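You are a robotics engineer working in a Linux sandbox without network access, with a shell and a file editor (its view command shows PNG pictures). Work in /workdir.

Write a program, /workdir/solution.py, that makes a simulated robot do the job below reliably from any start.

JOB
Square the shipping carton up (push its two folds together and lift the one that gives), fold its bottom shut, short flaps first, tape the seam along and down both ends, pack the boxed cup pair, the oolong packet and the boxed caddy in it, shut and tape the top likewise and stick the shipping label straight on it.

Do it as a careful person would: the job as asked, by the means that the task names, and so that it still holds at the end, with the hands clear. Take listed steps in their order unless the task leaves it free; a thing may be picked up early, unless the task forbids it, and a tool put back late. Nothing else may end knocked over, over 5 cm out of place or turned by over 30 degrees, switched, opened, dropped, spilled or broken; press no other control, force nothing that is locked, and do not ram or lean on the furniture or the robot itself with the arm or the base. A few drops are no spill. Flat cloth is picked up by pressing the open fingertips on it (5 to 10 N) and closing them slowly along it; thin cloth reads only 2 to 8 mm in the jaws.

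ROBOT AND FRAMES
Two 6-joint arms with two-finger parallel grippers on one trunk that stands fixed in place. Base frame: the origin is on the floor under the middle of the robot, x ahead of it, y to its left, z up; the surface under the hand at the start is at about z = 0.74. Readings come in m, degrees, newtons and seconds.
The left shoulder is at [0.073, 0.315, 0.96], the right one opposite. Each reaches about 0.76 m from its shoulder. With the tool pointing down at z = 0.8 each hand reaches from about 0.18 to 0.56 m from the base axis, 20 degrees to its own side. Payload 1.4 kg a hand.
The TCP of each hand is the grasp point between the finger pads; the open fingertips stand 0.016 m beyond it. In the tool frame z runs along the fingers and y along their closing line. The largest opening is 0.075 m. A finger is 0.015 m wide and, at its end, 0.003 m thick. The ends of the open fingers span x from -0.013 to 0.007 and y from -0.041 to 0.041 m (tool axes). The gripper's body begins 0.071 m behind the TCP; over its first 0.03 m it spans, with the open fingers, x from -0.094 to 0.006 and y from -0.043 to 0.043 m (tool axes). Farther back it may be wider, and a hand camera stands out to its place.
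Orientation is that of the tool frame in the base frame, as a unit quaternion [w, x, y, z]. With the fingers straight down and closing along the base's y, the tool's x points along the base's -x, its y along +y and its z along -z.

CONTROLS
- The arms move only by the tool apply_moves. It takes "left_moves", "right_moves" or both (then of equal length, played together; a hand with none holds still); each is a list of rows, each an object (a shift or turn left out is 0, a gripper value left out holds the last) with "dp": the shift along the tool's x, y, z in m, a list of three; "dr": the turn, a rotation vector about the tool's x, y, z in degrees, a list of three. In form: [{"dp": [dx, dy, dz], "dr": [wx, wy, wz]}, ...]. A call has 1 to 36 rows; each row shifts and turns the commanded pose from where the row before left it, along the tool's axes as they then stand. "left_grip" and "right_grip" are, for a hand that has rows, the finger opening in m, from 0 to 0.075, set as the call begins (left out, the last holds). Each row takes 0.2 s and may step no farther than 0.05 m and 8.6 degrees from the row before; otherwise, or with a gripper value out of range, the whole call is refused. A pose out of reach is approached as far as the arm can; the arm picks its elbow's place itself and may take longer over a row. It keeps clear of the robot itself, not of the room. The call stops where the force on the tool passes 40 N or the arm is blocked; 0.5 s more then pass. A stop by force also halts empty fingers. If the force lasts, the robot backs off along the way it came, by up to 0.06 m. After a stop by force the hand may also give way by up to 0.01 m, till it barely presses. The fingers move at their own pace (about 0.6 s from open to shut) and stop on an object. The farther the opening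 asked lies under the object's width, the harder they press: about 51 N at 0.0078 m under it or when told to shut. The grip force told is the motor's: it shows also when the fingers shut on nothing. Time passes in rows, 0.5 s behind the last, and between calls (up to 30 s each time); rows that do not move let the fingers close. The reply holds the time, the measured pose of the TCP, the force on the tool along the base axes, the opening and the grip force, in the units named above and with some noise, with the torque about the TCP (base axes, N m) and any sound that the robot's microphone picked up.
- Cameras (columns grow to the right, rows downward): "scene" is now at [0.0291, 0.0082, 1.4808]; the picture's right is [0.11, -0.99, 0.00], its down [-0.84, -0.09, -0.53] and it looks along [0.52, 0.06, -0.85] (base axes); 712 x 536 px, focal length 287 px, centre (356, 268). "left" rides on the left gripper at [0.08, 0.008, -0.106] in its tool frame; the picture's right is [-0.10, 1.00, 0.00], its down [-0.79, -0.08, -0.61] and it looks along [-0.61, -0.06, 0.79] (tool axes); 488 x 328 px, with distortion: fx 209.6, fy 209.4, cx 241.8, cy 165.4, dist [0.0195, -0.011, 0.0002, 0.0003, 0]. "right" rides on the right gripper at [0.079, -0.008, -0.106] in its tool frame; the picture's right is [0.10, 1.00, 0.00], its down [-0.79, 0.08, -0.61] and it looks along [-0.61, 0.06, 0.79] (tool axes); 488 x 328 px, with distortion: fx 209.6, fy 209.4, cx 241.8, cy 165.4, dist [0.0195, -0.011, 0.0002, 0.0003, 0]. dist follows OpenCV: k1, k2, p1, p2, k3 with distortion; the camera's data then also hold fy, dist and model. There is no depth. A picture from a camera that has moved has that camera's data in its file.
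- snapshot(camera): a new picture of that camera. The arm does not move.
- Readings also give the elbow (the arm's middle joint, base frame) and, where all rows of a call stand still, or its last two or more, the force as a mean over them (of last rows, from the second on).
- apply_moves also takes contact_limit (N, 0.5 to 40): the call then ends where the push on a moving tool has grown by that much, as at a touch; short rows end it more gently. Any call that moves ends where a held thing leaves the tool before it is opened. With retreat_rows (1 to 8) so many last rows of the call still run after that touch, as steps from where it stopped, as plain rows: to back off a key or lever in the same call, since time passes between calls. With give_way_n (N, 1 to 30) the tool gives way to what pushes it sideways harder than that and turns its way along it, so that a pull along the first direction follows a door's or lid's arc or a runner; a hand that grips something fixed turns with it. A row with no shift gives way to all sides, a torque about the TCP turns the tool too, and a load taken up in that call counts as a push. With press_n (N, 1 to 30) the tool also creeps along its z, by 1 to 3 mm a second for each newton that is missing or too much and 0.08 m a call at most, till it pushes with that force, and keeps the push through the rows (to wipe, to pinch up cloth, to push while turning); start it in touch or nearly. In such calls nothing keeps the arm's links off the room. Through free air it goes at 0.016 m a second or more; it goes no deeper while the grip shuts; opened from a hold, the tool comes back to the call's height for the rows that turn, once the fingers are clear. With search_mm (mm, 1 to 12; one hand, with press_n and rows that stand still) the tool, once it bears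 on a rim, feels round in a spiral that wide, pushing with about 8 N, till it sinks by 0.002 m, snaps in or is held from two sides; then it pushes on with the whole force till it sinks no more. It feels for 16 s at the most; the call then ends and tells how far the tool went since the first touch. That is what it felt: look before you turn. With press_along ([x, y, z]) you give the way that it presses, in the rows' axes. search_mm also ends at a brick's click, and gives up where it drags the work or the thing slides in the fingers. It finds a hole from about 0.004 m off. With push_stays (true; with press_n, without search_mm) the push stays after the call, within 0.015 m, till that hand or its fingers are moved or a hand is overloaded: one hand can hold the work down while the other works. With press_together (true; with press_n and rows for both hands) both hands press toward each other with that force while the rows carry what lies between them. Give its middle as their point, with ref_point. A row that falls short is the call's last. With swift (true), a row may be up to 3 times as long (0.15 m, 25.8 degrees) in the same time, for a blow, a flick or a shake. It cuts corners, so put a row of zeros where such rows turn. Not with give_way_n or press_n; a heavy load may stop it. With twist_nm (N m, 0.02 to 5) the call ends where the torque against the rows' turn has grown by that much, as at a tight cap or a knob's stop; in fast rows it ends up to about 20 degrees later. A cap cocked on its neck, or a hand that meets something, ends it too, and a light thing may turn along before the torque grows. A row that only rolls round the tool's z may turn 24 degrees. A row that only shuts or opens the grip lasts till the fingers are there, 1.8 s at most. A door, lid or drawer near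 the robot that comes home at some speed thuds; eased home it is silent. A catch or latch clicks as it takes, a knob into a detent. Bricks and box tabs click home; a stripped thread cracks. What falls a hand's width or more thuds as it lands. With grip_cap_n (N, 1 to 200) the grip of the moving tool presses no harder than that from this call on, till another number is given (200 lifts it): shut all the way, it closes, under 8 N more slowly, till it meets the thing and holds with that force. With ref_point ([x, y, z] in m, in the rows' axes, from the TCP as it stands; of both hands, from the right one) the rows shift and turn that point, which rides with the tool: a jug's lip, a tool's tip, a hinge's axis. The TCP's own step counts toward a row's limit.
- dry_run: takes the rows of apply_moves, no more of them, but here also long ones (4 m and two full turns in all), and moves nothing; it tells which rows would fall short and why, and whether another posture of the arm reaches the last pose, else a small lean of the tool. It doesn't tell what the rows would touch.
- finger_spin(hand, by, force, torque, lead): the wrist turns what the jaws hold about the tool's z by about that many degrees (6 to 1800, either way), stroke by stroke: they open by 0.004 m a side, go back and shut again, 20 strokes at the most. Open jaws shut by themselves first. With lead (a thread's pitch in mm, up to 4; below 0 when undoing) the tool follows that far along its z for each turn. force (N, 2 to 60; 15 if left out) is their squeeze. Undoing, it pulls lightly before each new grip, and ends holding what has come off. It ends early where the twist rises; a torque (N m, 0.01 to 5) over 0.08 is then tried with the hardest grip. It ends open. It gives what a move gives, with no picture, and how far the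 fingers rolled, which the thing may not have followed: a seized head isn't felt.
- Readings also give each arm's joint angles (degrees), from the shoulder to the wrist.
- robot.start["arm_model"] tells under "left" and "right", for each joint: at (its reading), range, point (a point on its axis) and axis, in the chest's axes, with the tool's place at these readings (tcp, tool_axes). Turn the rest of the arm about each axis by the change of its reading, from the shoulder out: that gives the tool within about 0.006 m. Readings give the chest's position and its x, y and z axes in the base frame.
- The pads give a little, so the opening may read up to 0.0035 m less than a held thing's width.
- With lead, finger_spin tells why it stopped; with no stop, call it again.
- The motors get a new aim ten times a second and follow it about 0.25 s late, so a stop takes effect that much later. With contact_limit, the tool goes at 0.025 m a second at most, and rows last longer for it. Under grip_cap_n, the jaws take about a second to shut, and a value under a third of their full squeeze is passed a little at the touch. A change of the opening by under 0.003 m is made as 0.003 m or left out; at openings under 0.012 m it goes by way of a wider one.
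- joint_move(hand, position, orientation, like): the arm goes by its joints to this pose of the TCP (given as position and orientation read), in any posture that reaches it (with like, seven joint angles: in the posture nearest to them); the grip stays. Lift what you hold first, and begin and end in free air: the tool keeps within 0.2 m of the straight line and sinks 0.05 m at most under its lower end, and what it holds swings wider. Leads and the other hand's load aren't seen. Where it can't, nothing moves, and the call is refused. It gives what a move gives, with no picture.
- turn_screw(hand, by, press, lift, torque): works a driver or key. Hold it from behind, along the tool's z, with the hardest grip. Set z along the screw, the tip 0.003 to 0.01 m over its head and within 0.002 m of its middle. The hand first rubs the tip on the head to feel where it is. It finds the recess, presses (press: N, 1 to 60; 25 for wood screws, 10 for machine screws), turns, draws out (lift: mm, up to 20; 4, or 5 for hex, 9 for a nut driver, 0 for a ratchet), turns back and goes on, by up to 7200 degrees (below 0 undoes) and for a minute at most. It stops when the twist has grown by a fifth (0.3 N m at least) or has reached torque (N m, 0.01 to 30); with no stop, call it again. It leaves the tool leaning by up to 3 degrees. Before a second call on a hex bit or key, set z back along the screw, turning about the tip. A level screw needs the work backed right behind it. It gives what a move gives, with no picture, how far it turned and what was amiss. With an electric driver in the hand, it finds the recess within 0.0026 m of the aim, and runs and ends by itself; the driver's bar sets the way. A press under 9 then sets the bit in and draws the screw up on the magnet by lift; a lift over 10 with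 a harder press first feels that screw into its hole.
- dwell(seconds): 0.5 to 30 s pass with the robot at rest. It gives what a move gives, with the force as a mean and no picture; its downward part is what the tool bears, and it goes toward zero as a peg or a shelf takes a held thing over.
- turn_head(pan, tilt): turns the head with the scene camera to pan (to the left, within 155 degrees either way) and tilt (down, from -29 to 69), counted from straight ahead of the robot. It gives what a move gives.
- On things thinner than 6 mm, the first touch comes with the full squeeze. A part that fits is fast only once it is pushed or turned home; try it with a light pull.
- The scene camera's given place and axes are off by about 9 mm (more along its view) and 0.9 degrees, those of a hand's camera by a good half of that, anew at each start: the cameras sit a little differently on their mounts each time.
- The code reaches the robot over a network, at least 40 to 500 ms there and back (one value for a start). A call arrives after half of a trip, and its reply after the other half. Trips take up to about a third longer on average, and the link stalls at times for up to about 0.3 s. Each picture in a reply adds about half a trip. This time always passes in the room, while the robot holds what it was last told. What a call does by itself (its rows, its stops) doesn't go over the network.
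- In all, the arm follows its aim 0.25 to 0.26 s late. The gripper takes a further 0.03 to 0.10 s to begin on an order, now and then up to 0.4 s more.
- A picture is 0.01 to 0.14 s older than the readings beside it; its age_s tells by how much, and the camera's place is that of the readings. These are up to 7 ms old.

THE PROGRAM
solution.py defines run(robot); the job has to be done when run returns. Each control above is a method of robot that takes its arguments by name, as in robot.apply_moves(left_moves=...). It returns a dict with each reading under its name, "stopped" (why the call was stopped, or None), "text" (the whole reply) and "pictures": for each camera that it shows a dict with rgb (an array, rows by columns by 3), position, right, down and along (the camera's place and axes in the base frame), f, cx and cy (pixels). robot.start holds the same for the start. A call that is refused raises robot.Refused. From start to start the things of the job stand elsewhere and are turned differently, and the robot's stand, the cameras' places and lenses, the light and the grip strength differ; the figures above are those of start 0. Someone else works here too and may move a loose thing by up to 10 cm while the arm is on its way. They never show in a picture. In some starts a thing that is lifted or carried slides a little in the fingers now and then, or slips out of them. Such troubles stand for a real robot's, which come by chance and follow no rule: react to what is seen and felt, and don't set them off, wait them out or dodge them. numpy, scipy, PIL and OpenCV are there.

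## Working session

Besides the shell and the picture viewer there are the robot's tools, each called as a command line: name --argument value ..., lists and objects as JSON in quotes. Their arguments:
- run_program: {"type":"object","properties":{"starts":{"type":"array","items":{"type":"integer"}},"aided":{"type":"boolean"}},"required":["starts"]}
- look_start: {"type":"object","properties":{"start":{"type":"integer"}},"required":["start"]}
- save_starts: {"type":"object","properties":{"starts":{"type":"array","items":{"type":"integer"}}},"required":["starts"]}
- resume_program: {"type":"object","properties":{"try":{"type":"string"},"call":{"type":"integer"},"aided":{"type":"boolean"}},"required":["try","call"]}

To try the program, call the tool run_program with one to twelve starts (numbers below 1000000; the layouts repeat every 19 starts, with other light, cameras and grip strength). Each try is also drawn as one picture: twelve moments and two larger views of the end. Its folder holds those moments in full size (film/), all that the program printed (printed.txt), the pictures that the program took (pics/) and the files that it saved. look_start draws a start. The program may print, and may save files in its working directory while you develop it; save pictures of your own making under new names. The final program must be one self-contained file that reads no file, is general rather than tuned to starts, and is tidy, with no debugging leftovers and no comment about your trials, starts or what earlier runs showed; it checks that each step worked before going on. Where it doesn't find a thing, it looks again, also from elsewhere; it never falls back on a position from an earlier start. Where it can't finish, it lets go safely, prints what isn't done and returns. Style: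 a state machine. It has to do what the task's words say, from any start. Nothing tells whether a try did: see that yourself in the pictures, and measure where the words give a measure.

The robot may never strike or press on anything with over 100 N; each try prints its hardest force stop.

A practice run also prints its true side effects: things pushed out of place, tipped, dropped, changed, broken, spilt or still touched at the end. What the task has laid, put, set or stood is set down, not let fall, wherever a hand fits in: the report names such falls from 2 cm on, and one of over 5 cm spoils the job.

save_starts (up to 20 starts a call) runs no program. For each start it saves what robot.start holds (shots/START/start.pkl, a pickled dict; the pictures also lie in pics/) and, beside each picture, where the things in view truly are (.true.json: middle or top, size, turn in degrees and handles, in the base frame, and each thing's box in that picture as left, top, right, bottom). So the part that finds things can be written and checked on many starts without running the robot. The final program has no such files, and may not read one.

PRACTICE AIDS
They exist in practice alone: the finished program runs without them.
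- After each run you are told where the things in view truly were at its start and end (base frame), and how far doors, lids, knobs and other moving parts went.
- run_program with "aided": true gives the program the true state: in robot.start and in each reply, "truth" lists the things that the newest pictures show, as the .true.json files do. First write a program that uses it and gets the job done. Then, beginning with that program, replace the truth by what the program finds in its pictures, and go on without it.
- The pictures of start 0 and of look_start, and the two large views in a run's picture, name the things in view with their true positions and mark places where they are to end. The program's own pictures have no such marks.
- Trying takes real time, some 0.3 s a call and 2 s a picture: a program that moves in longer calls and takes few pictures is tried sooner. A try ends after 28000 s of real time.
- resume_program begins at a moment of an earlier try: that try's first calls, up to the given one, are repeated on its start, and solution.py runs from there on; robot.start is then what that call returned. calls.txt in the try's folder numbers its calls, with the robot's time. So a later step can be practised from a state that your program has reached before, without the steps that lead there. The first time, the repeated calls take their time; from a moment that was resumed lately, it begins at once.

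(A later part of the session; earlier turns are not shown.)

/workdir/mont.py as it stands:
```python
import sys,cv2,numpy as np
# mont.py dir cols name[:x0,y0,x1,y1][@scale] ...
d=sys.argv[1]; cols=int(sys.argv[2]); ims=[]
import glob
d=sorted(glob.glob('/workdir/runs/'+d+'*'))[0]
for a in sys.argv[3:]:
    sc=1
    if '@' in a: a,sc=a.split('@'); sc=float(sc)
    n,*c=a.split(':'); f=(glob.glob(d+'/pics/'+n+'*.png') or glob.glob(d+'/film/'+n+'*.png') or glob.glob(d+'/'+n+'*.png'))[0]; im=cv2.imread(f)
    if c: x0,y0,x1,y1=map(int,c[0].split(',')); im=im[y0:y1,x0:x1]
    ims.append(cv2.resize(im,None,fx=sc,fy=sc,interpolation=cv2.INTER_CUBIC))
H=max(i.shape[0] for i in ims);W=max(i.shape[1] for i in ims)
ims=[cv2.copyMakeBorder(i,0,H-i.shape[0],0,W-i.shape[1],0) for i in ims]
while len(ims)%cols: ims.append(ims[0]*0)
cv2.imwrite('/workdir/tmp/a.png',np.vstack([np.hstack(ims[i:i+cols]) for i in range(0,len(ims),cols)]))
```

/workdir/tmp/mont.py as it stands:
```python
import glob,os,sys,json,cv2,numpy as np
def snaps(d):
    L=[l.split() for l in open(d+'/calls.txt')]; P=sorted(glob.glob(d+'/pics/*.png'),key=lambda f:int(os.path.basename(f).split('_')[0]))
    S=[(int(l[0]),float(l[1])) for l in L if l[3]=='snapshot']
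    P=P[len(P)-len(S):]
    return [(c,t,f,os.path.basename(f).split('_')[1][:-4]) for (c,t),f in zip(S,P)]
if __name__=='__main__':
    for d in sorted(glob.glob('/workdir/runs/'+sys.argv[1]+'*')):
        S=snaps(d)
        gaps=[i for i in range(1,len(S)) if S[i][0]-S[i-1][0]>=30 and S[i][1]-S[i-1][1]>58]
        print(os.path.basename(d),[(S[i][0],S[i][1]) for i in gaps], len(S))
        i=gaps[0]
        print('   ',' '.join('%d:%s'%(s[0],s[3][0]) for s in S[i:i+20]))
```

```bash
cd /workdir; python3 - <<'EOF'
import sys; sys.path.insert(0,'/workdir/tmp')
from mont import *
d='/workdir/runs/107_start1031'; S=snaps(d); cam={s[0]:s[3][0] for s in S}
L=[l.split() for l in open(d+'/calls.txt')]
print(' '.join('%s%s'%(l[0],cam.get(int(l[0])) or {'apply_moves':'m','joint_move':'J','dwell':'D'}.get(l[3],l[3])+'@%d'%float(l[1])) for l in L[128:]))
EOF
sed -n '/    def play/,/    def go/p' src/p2_arms.py
```

```text
129m@304 130m@305 131m@307 132m@309 133m@311 134m@313 135m@315 136m@322 137s 138m@329 139s 140l 141r 142m@332 143m@334 144m@336 145m@338 146m@339 147m@342 148m@344 149m@346 150m@348 151m@350 152m@351 153m@353 154m@355 155m@357 156m@359 157m@361 158m@363 159m@365 160m@367 161m@369 162m@371 163D@374 164m@377 165m@379 166m@383 167s 168l 169r 170s 171m@393 172m@395 173m@396 174m@398 175m@403 176m@408 177s 178s 179m@414 180m@416 181m@418 182m@419 183m@421 184J@423 185m@424 186m@425 187m@427 188m@429 189J@430 190J@431 191m@434 192s 193s 194m@441 195m@442 196m@444 197m@446 198m@448 199J@449 200m@450 201J@452 202m@454
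    def play(self, paths, grip=None, push=None, hold=1, again=True, **options):
        """Run equally long lists of poses; pushes are ramped over them.  False if cut short."""
        count, push = len(next(iter(paths.values()))), push or {}
        rows = {h: [self[h].command] for h in paths}
        before = {h: self[h].ik(self[h].aim)[0] for h in paths}
        for k in [*range(count)] + [count - 1] * hold:
            goal = {}
            for h, path in paths.items():
                arm, (q, margin) = self[h], self[h].ik(path[k])
                if margin < -4:
                    raise Setback(f'a pose is out of the {h} arm\'s reach')
                force = arm.push + (push.get(h, arm.push) - arm.push) * (k + 1) / count
                goal[h], before[h] = arm.command_for(q, before[h], force), q
            n = max(steps(rows[h][-1], goal[h], .049, 8.5) for h in paths)
            for h in paths:
                rows[h] += blend(rows[h][-1], goal[h], n)
        for h, path in paths.items():
            self[h].aim, self[h].push = path[-1], vec(*push.get(h, self[h].push))
            self[h].opening = (grip or {}).get(h, self[h].opening)
        if not options:
            rows = {h: rows.get(h, [self[h].command] * max(map(len, rows.values()))) for h in HANDS}
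        for h, width in (grip or {}).items():
            options[h + '_grip'] = float(width)
        aims, eased = {h: self[h].aim for h in HANDS}, {h: .85 * self[h].push for h in HANDS}
        if self.send({h: r[1:] for h, r in rows.items()}, options):
            return True
        pushing = any(force.any() for force in eased.values())
        return again and pushing and BLOCKED in self.stopped and self.go(aims, rows=3, push=eased, again=False)

    def send(self, rows, options):
        self.stopped = None
        while left := len(next(iter(rows.values()))):
            size, call = math.ceil(left / math.ceil(left / 36)), dict(options)
            for h, path in rows.items():
                call[h + '_moves'] = [{'dp': (a[1].T @ (b[0] - a[0])).tolist(), 'dr': rotvec(a[1].T @ b[1]).tolist()}
                                      for a, b in zip([self[h].command] + path, path[:size])]
                self[h].command = path[size - 1]
            reply = self.note(self.robot.apply_moves(**call))
            short = re.findall(r'(\w+) hand out of reach', reply['text'])
            self.stopped = reply['stopped'] or ('out of reach' if short else None)
            if self.stopped:
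                halted = rows if reply['stopped'] else short
                for h in halted:
                    self[h].adrift = True
                emptied = re.search(r'in row (\d+) \((\w+) hand\): the held thing', reply['text'])
                if emptied and self[emptied[2]].load is None:
                    rows = self.rest_of(rows, min(size, int(emptied[1])) - 1)
                    continue
                for h in halted:
                    if reply['stopped'] or not self[h].push.any():
                        self[h].rebase()
                if emptied:
                    self[emptied[2]].load = None
                    raise Mishap(f'what the {emptied[2]} hand held has slipped out')
                return False
            rows = {h: path[size:] for h, path in rows.items()}
        return True

    def rest_of(self, rows, k):
        """The rows from the kth on, begun from where the arms have stopped."""
        for h in rows:
            self[h].command = self[h].nominal.fk(self[h].read)
        n = max(steps(self[h].command, path[k], .02, 5) for h, path in rows.items())
        return {h: blend(self[h].command, path[k], n) + path[k + 1:] for h, path in rows.items()}

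    def anchor(self, hand):
        """Make the command known again, by a move by joints to where the arm stands."""
        arm = self[hand]
        place, R = arm.nominal.fk(arm.read)
        with contextlib.suppress(self.robot.Refused):
            reply = self.note(self.robot.joint_move(hand=hand, position=place.tolist(), like=np.insert(arm.read, 2, 0).tolist(),
                                                    orientation=np.roll(Rotation.from_matrix(R).as_quat(), 1).tolist()))
            arm.rebase()
            arm.command, arm.adrift = (place, R), bool(reply['stopped'])

    def go(self, *waypoints, step=.012, turn=6, rows=1, **how):
```

View /workdir/runs/107_start1031/film.png

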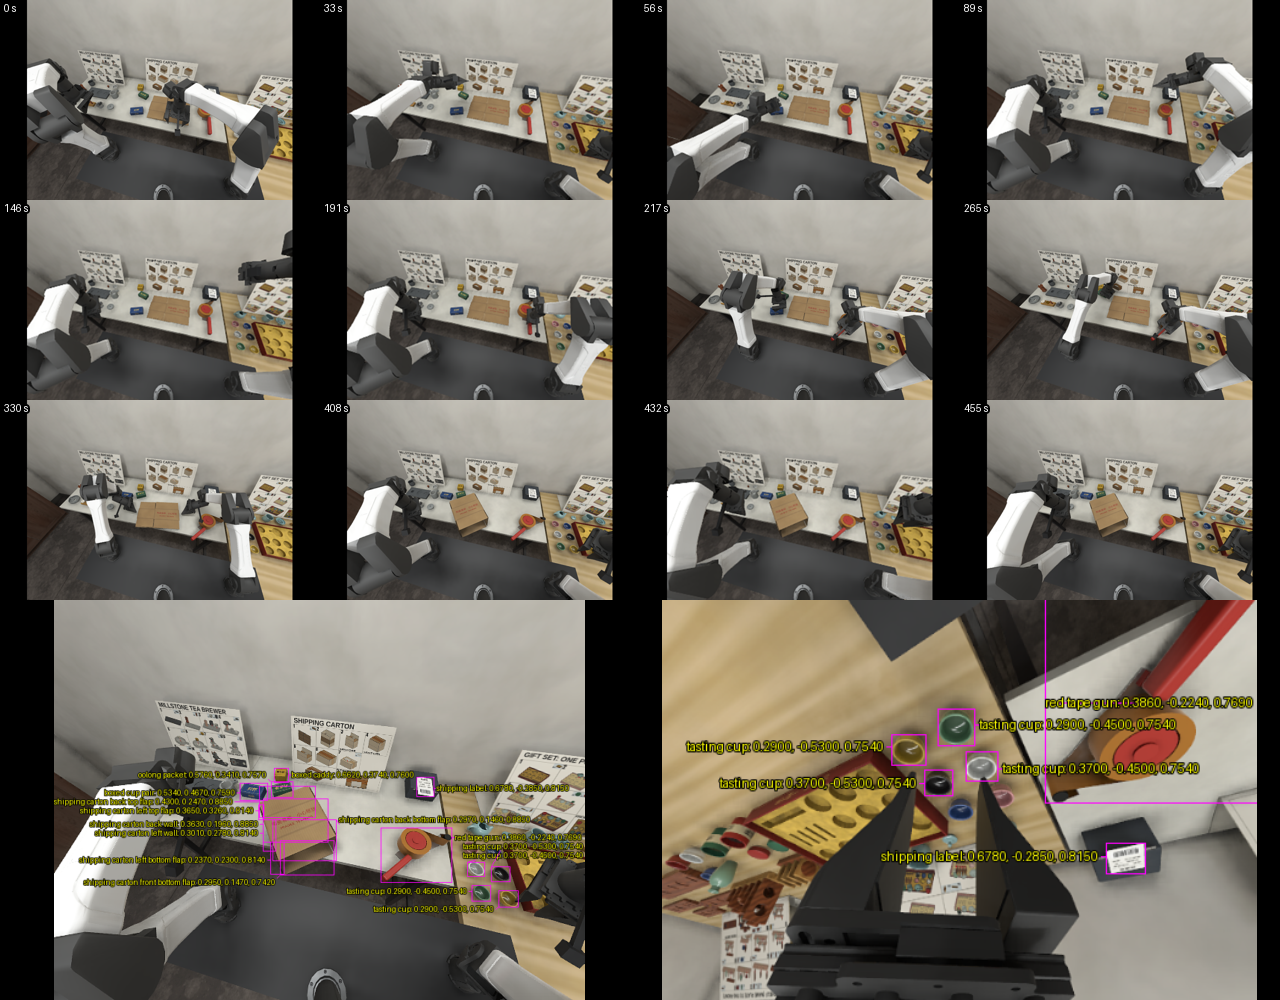

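```bash
cd /workdir; cat > tmp/mont5.py <<'EOF'
import sys; sys.path.insert(0,'/workdir/tmp')
from mont import *
rows=[]
for r in sys.argv[1:]:
    d=glob.glob('/workdir/runs/10*_start'+r)[0]; S=snaps(d)
    D=[int(l.split()[0]) for l in open(d+'/calls.txt') if 'dwell' in l][0]
    k=[i for i,s in enumerate(S) if s[0]>D][0]; print(r,'dwell',D,[(s[0],s[3][0]) for s in S[k:k+5]])
    a=cv2.imread(S[k-3][2])[100:360,200:520]; b=cv2.imread(S[k][2])[100:360,200:520]
    im=np.hstack([a,b]+[cv2.resize(cv2.imread(S[k+j][2]),(387,260),interpolation=cv2.INTER_AREA) for j in (1,2)]); cv2.putText(im,r,(4,16),0,.6,(0,255,255),2); rows.append(im)
cv2.imwrite('/workdir/tmp/a.png',cv2.resize(np.vstack(rows),None,fx=.8,fy=.8,interpolation=cv2.INTER_AREA))
EOF
python3 tmp/mont5.py 1031 1027 1028 1030 1005
```

```text
1031 dwell 163 [(167, 's'), (168, 'l'), (169, 'r'), (170, 's'), (177, 's')]
1027 dwell 186 [(190, 's'), (191, 'l'), (192, 'r'), (198, 's'), (199, 's')]
1028 dwell 166 [(170, 's'), (171, 'l'), (172, 'r'), (178, 's'), (179, 's')]
1030 dwell 217 [(221, 's'), (222, 'l'), (223, 'r'), (229, 's'), (230, 's')]
1005 dwell 225 [(229, 's'), (230, 'l'), (231, 'r'), (232, 's'), (239, 's')]
```

View /workdir/tmp/a.png

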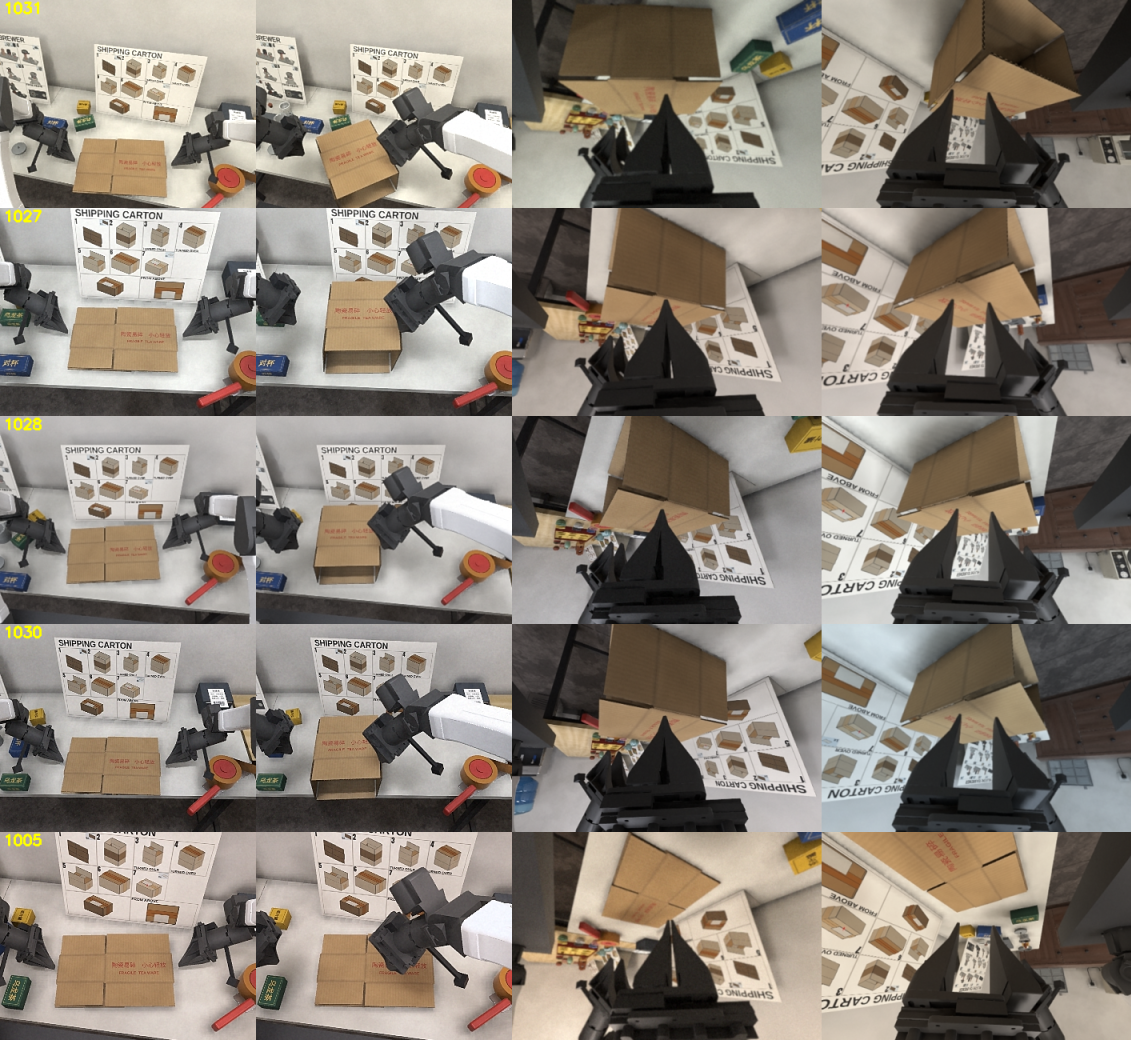

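```bash
cd /workdir && md5sum solution.py keep/v2.py && wc -l src/p* && grep -n "def " src/p2* src/p3* | head -120
```

```text
ca18b24dd4eef2e4cdb79921c6b1ff42  solution.py
ca18b24dd4eef2e4cdb79921c6b1ff42  keep/v2.py
   247 src/p1_geometry.py
   304 src/p2_arms.py
   273 src/p3_calib.py
   420 src/p4_things.py
   119 src/p5_bench.py
   153 src/p6_poses.py
   222 src/p7_plan.py
   431 src/p8_worker.py
   648 src/p9_job.py
  2817 total
src/p2_arms.py:16:    def __init__(self, name):
src/p2_arms.py:31:    def error(self, q):
src/p2_arms.py:35:    def q(self):
src/p2_arms.py:39:    def pose(self):
src/p2_arms.py:42:    def balls(self, q=None):
src/p2_arms.py:53:    def strained(self, q, push):
src/p2_arms.py:57:    def leeway(self, q):
src/p2_arms.py:61:    def allows(self, q, push):
src/p2_arms.py:67:    def nearest(self, pose_of, units, need=6, span=8):
src/p2_arms.py:81:    def rebase(self):
src/p2_arms.py:85:    def command_for(self, q, before, push):
src/p2_arms.py:98:    def __init__(self, robot):
src/p2_arms.py:107:    def __getitem__(self, hand):
src/p2_arms.py:110:    def note(self, reply):
src/p2_arms.py:117:    def wait(self, seconds):
src/p2_arms.py:120:    def play(self, paths, grip=None, push=None, hold=1, again=True, **options):
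src/p2_arms.py:149:    def send(self, rows, options):
src/p2_arms.py:178:    def rest_of(self, rows, k):
src/p2_arms.py:185:    def anchor(self, hand):
src/p2_arms.py:195:    def go(self, *waypoints, step=.012, turn=6, rows=1, **how):
src/p2_arms.py:204:    def move(self, hand, *poses, grip=None, push=None, **how):
src/p2_arms.py:209:    def stay(self, rows=3, grip=None, push=None, **how):
src/p2_arms.py:213:    def settle(self, *hands):
src/p2_arms.py:223:    def route(self, hand, goal, room, other, clearance):
src/p2_arms.py:227:        def space(spheres):
src/p2_arms.py:236:        def free(q):
src/p2_arms.py:240:        def line(a, b):
src/p2_arms.py:243:        def grow(tree, target):
src/p2_arms.py:268:    def travel(self, goals, room, grip=None, again=True):
src/p2_arms.py:303:    def park(self, room, hands=HANDS):
src/p3_calib.py:5:def camera_pose(picture):
src/p3_calib.py:10:def looking(eye, target, roll=0, lift=18):
src/p3_calib.py:20:    def __init__(self, name, picture, pose, white):
src/p3_calib.py:26:    def stretch(self, x):
src/p3_calib.py:30:    def depth(self, points):
src/p3_calib.py:33:    def pixels(self, points):
src/p3_calib.py:38:    def plane(self, pixels):
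src/p3_calib.py:44:    def at_height(self, pixels, z):
src/p3_calib.py:48:    def cover(self, solids):
src/p3_calib.py:58:    def sample(self, image, pixels):
src/p3_calib.py:64:def near_zone(focus):
src/p3_calib.py:70:def calibration_poses(arm, mount, focus, count):
src/p3_calib.py:91:def features(view):
src/p3_calib.py:99:def matches(a, b, seen_a, seen_b):
src/p3_calib.py:120:def tracks(views):
src/p3_calib.py:124:    def root(k, i):
src/p3_calib.py:143:def adjust(views, sightings, poses_of, spread):
src/p3_calib.py:152:    def stacked(x):
src/p3_calib.py:155:    def total(values, index, size):
src/p3_calib.py:188:def nudged(pose, x):
src/p3_calib.py:198:    def __init__(self, robot, arms):
src/p3_calib.py:206:    def look(self, name='scene'):
src/p3_calib.py:221:    def calibrate(self, count=12):
src/p3_calib.py:236:    def solve(self, views, shots):
src/p3_calib.py:237:        def poses_of(x):
src/p3_calib.py:267:    def reframe(self, F, views):
```

```bash
cd /workdir && cat runs/107_start1031/printed.txt | head -40; sed -n 150,215p runs/107_start1031/calls.txt | cut -c1-220
```

```text
squaring the carton: the carton is not square
squaring the carton: the arm was stopped on its way: out of reach
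squaring the carton: the arm was stopped on its way: out of reach
squaring the carton: the arm was stopped on its way: out of reach
not done: squaring the carton, folding the bottom, taping the bottom, packing, folding the top, taping the top, labelling, putting the tape gun back
150 348.2 s apply_moves
151 350.1 s apply_moves
152 351.9 s apply_moves
153 353.7 s apply_moves
154 355.4 s apply_moves
155 357.1 s apply_moves
156 359.3 s apply_moves
157 361.2 s apply_moves
158 363.2 s apply_moves
159 365.3 s apply_moves
160 367.0 s apply_moves
161 369.4 s apply_moves
162 371.5 s apply_moves
163 374.0 s dwell
164 377.6 s apply_moves
165 379.7 s apply_moves
166 383.5 s apply_moves
167 383.8 s snapshot
168 384.5 s snapshot
169 385.1 s snapshot
170 389.1 s snapshot
171 393.0 s apply_moves
172 395.1 s apply_moves
173 396.6 s apply_moves
174 398.7 s apply_moves
175 403.4 s apply_moves
176 408.0 s apply_moves
177 408.4 s snapshot
178 409.1 s snapshot
179 414.4 s apply_moves
180 416.0 s apply_moves
181 418.1 s apply_moves
182 419.6 s apply_moves
183 421.8 s apply_moves
184 423.1 s joint_move
185 424.5 s apply_moves
186 425.9 s apply_moves
187 427.9 s apply_moves
188 429.4 s apply_moves
189 430.5 s joint_move
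190 431.6 s joint_move
191 434.6 s apply_moves
192 435.0 s snapshot
193 435.6 s snapshot
194 441.2 s apply_moves
195 442.3 s apply_moves
196 444.5 s apply_moves
197 446.1 s apply_moves
198 448.2 s apply_moves
199 449.4 s joint_move
200 450.8 s apply_moves
201 452.0 s joint_move
202 454.9 s apply_moves
```

```bash
cd /workdir && cat src/p2_arms.py
```

```text
# ---------------------------------------------------------------- arm control

BASE = frame(0, 0, 0)
PLATE = box(BASE, (-.2, -.56, .8), (.178, .56, .862))
BODY = Room([PLATE, box(BASE, (-.06, -.028, .8), (.002, .028, 1.6))])
SAG = vec(0, 1.3, .2, 3, 7, 0)                 # degrees that a link droops for each metre of lever
TABLE_TOP = box(BASE, (-1, -1, 0), (1, 1, TABLE))
REST = vec(-35, -20, 120, 70, 90, 0)
BLOCKED = 'the arm was blocked'


class Arm(Chain):
    """What is known about one arm: where it is meant to be, and how it errs."""

    def __init__(self, name):
        super().__init__(name)
        self.name, self.nominal = name, Chain(name)
        self.offset = np.zeros(6)              # true minus read joint angles
        self.backlash = vec(.18, .03, .03, .02, .07, .03)
        self.friction = vec(.35, 1.3, .95, .9, .85, .85)   # degrees that a joint trails its command
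        self.lead = np.zeros(6)                # the way that each joint last turned, -1 to 1
        self.trim = np.zeros(6)
        self.push = np.zeros(3)
        self.point = TIP                       # where on the tool the push acts
        self.load = None                       # balls that cover what the hand holds
        self.weight = 0.                       # the part of its weight that the arm bears
        self.adrift = False                    # whether a stop has left the command known only roughly
        self.read = self.width = self.opening = self.aim = self.command = None

    def error(self, q):
        return self.offset - self.backlash * self.lead + SAG * self.torques(q, (0, 0, -1), (-.04, 0, -.13))

    @property
    def q(self):
        return self.read + self.error(self.read)

    @property
    def pose(self):
        return self.fk(self.q)

    def balls(self, q=None):
        """Balls that cover the arm and its load; fingers that are to move are covered at both openings."""
        q = self.q if q is None else q
        narrow, wide = sorted((self.width, self.opening))
        groups = self.ball_groups(q, wide)
        if self.load is not None:
            groups.append(placed(self.fk(q), self.load))
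        elif wide - narrow > .01:
            groups += self.ball_groups(q, narrow)[4:6]
        return np.vstack(groups)

    def strained(self, q, push):
        """The joint angles that are commanded for a push."""
        return q + np.degrees(self.torques(q, push, self.point) / STIFFNESS)

    def leeway(self, q):
        """How far the arm is from the robot's body."""
        return BODY.gap(np.vstack(self.ball_groups(q, 0)[1:]))

    def allows(self, q, push):
        """Whether the robot takes the command for a push: it must be clear of the body, and not too far from the tool."""
        command = self.strained(q, push)
        return (np.linalg.norm(self.fk(command)[0] - self.fk(q)[0]) < .046 + .004 * np.linalg.norm(push)
                and self.leeway(command) > -.007)

    def nearest(self, pose_of, units, need=6, span=8):
        """The pose nearest to pose_of(0, 0) that the arm reaches well, clear of the robot's body."""
        best = None
        for i, j in sorted(itertools.product(range(-span, span + 1), repeat=2), key=lambda k: math.hypot(*k)):
            pose = pose_of(i * units[0], j * units[1])
            q, margin = self.ik(pose)
            if margin > 0 and pose[0][0] < .35:
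                margin = min(margin, 600 * self.leeway(q))
            if margin >= need:
                return pose
            if best is None or margin > best[0]:
                best = margin, pose
        return best[1]

    def rebase(self):
        """Go on from where the arm has come to rest."""
        self.aim, self.command, self.push, self.trim = self.pose, self.nominal.fk(self.read), np.zeros(3), np.zeros(6)

    def command_for(self, q, before, push):
        """The pose to command so that the arm truly stands at q and pushes as asked."""
        self.lead += (np.sign(q - before) - self.lead) * np.minimum(1, abs(q - before) / .12)
        while np.linalg.norm(push) > 4 and not self.allows(q, push):
            push = .92 * push
        bearing = 0 if self.load is None else self.torques(q, (0, 0, self.weight), self.load[:, :3].mean(0))
        q = self.strained(q, push) - self.error(q) + self.lead * self.friction + self.trim + np.degrees(bearing / STIFFNESS)
        return self.nominal.fk(np.clip(q, LIMITS[:, 0] + .5, LIMITS[:, 1] - .5))


class Arms:
    """Moves both arms to true poses, with feed-forward for friction, backlash and pushes."""

    def __init__(self, robot):
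        self.robot = robot
        self.arm = {h: Arm(h) for h in HANDS}
        self.heard, self.stopped = [], None
        self.note(robot.start)
        for arm in self.arm.values():
            arm.opening = arm.width
            arm.rebase()

    def __getitem__(self, hand):
        return self.arm[hand]

    def note(self, reply):
        for h, arm in self.arm.items():
            arm.read, arm.width = np.delete(reply[h + '_joint angles'], 2), reply[h + '_width']
        for sounds in re.findall(r'heard: (.*)', reply['text']):
            self.heard += re.findall(r'\w+', sounds)
        return reply

    def wait(self, seconds):
        self.note(self.robot.dwell(seconds=seconds))

    def play(self, paths, grip=None, push=None, hold=1, again=True, **options):
        """Run equally long lists of poses; pushes are ramped over them.  False if cut short."""
        count, push = len(next(iter(paths.values()))), push or {}
        rows = {h: [self[h].command] for h in paths}
        before = {h: self[h].ik(self[h].aim)[0] for h in paths}
        for k in [*range(count)] + [count - 1] * hold:
            goal = {}
            for h, path in paths.items():
                arm, (q, margin) = self[h], self[h].ik(path[k])
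                if margin < -4:
                    raise Setback(f'a pose is out of the {h} arm\'s reach')
                force = arm.push + (push.get(h, arm.push) - arm.push) * (k + 1) / count
                goal[h], before[h] = arm.command_for(q, before[h], force), q
            n = max(steps(rows[h][-1], goal[h], .049, 8.5) for h in paths)
            for h in paths:
                rows[h] += blend(rows[h][-1], goal[h], n)
        for h, path in paths.items():
            self[h].aim, self[h].push = path[-1], vec(*push.get(h, self[h].push))
            self[h].opening = (grip or {}).get(h, self[h].opening)
        if not options:
            rows = {h: rows.get(h, [self[h].command] * max(map(len, rows.values()))) for h in HANDS}
        for h, width in (grip or {}).items():
            options[h + '_grip'] = float(width)
        aims, eased = {h: self[h].aim for h in HANDS}, {h: .85 * self[h].push for h in HANDS}
        if self.send({h: r[1:] for h, r in rows.items()}, options):
            return True
        pushing = any(force.any() for force in eased.values())
        return again and pushing and BLOCKED in self.stopped and self.go(aims, rows=3, push=eased, again=False)

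    def send(self, rows, options):
        self.stopped = None
        while left := len(next(iter(rows.values()))):
            size, call = math.ceil(left / math.ceil(left / 36)), dict(options)
            for h, path in rows.items():
                call[h + '_moves'] = [{'dp': (a[1].T @ (b[0] - a[0])).tolist(), 'dr': rotvec(a[1].T @ b[1]).tolist()}
                                      for a, b in zip([self[h].command] + path, path[:size])]
                self[h].command = path[size - 1]
            reply = self.note(self.robot.apply_moves(**call))
            short = re.findall(r'(\w+) hand out of reach', reply['text'])
            self.stopped = reply['stopped'] or ('out of reach' if short else None)
            if self.stopped:
                halted = rows if reply['stopped'] else short
                for h in halted:
                    self[h].adrift = True
                emptied = re.search(r'in row (\d+) \((\w+) hand\): the held thing', reply['text'])
                if emptied and self[emptied[2]].load is None:
                    rows = self.rest_of(rows, min(size, int(emptied[1])) - 1)
                    continue
                for h in halted:
                    if reply['stopped'] or not self[h].push.any():
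                        self[h].rebase()
                if emptied:
                    self[emptied[2]].load = None
                    raise Mishap(f'what the {emptied[2]} hand held has slipped out')
                return False
            rows = {h: path[size:] for h, path in rows.items()}
        return True

    def rest_of(self, rows, k):
        """The rows from the kth on, begun from where the arms have stopped."""
        for h in rows:
            self[h].command = self[h].nominal.fk(self[h].read)
        n = max(steps(self[h].command, path[k], .02, 5) for h, path in rows.items())
        return {h: blend(self[h].command, path[k], n) + path[k + 1:] for h, path in rows.items()}

    def anchor(self, hand):
        """Make the command known again, by a move by joints to where the arm stands."""
        arm = self[hand]
        place, R = arm.nominal.fk(arm.read)
        with contextlib.suppress(self.robot.Refused):
            reply = self.note(self.robot.joint_move(hand=hand, position=place.tolist(), like=np.insert(arm.read, 2, 0).tolist(),
                                                    orientation=np.roll(Rotation.from_matrix(R).as_quat(), 1).tolist()))
            arm.rebase()
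            arm.command, arm.adrift = (place, R), bool(reply['stopped'])

    def go(self, *waypoints, step=.012, turn=6, rows=1, **how):
        """Straight moves through waypoints, each a dict of poses by hand."""
        paths = {h: [self[h].aim] for h in waypoints[0]}
        for way in waypoints:
            n = max(rows, *(steps(paths[h][-1], way[h], step, turn) for h in paths))
            for h, path in paths.items():
                path += blend(path[-1], way[h], n)
        return self.play({h: path[1:] for h, path in paths.items()}, **how)

    def move(self, hand, *poses, grip=None, push=None, **how):
        """The same for one hand; without poses it stays where it is."""
        return self.go(*[{hand: pose} for pose in poses or [self[hand].aim]], grip=None if grip is None else {hand: grip},
                       push=None if push is None else {hand: push}, **how)

    def stay(self, rows=3, grip=None, push=None, **how):
        """Change the grip or the push on the spot."""
        return self.go({h: self[h].aim for h in {**(grip or {}), **(push or {})}}, rows=rows, grip=grip, push=push, **how)

    def settle(self, *hands):
        """Take out what the joints still lack of their aim."""
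        for h in hands:
            arm = self[h]
            error = arm.ik(arm.aim)[0] - arm.q
            error *= abs(error) > (.15, .35, .2, .3, .3, .3)
            arm.trim = np.clip(arm.trim + np.where(error * arm.lead > 0, 1, .5) * error, -1.5, 1.5)
            arm.lead = np.where(error != 0, np.sign(error), arm.lead)
        self.go({h: self[h].aim for h in hands})

    def route(self, hand, goal, room, other, clearance):
        """Joint angles along a free way to the goal (two trees grown toward each other), or None."""
        arm, rng, room = self[hand], np.random.default_rng(0), room + [TABLE_TOP]

        def space(spheres):
            own = 1 if arm.load is None else ball_gap(spheres[-len(arm.load):], spheres[:8])
            return min(room.gap(spheres), BODY.gap(spheres[5:]), ball_gap(spheres, other) - .01, own)

        start = arm.ik(arm.aim)[0]
        ends = [(arm.balls(q), space(arm.balls(q))) for q in (start, goal)]
        if ends[1][1] < -.02:
            return None

        def free(q):
            spheres = arm.balls(q)
            return space(spheres) >= min(clearance, *(g - .003 + .15 * abs(spheres - s).max() for s, g in ends))

        def line(a, b):
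            return np.linspace(a, b, 2 + int(abs((b - a) * (2, 2, 1.5, 1, 1, .7)).max() / 3))[1:]

        def grow(tree, target):
            way = min(tree, key=lambda w: np.linalg.norm(w[-1] - target))
            points = line(way[-1], target)
            reached = list(itertools.takewhile(free, points))
            if reached:
                tree.append(way + [reached[-1]])
            return len(reached) == len(points)

        trees, low = [[[start]], [[goal]]], np.maximum(arm.limits[:, 0] + 1, (-45, -45, 0, -90, 0, -180))
        detours = vec((0, 0, .04), (0, 0, .09), (0, 0, .16), (0, .06 * SIDE[hand], .05))
        targets = [goal] + [arm.ik(shifted(arm.fk(q), d))[0] for d in detours for q in (goal, start)]
        for k in range(500):
            target = targets[k] if k < len(targets) else rng.normal((start + goal + REST) / 3, (25, 20, 20, 35, 30, 40))
            grow(trees[k % 2], np.clip(target, low, arm.limits[:, 1] - 1))
            if grow(trees[1 - k % 2], trees[k % 2][-1][-1]):
                stops = trees[0][-1] + trees[1][-1][-2::-1]
                way = [start] + [q for a, b in zip(stops, stops[1:]) for q in line(a, b)]
                for _ in range(40 * (k > 0)):
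                    i, j = sorted(rng.integers(len(way), size=2))
                    short = list(line(way[i], way[j]))
                    if len(short) < j - i - 1 and all(map(free, short[::-3] + short)):
                        way[i + 1:j + 1] = short
                return way
        return None

    def travel(self, goals, room, grip=None, again=True):
        """Bring hands to poses through free air, together where that is safe."""
        for h in goals:
            self[h].opening = (grip or {}).get(h, self[h].opening)
            if self[h].adrift:
                self.anchor(h)
        q = {h: self[h].ik(pose)[0] for h, pose in goals.items()}
        for clearance, order in itertools.product((.018, .011, .005), itertools.permutations(goals)):
            ways, at = {}, {h: self[h].q for h in HANDS}
            for h in order:
                ways[h] = self.route(h, q[h], room, self[OTHER[h]].balls(at[OTHER[h]]), clearance)
                at[h] = q[h]
            if None not in ways.values():
                break
        else:
            raise Setback('there is no free way for the arm')
        legs = [{h: way} for h, way in ways.items()]
        if len(legs) == 2:
            n = max(map(len, ways.values()))
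            both = {h: way + way[-1:] * (n - len(way)) for h, way in ways.items()}
            gaps = [ball_gap(self['left'].balls(a), self['right'].balls(b)) for a, b in zip(both['left'], both['right'])]
            if min(gaps) >= min(.03, gaps[0], gaps[-1]):
                legs = [both]
        for leg in legs:
            for h in leg:
                self[h].trim = np.zeros(6)
            pace = 1 if any(self[h].weight > 2 for h in leg) else 2
            paths = {h: [self[h].fk(x) for x in way[pace:-1:pace] + way[-1:]] for h, way in leg.items()}
            if not self.play(paths, {h: w for h, w in (grip or {}).items() if h in leg}, {h: np.zeros(3) for h in leg}):
                if again and BLOCKED + ';' in self.stopped:
                    return self.travel(goals, room, grip, False)
                raise Setback('the arm was stopped on its way: ' + self.stopped)
            if max(np.linalg.norm(self[h].pose[0] - self[h].aim[0]) for h in leg) > .045:
                raise Setback('something holds the arm up')

    def park(self, room, hands=HANDS):
        self.travel({h: self[h].fk(REST) for h in hands}, room)
```

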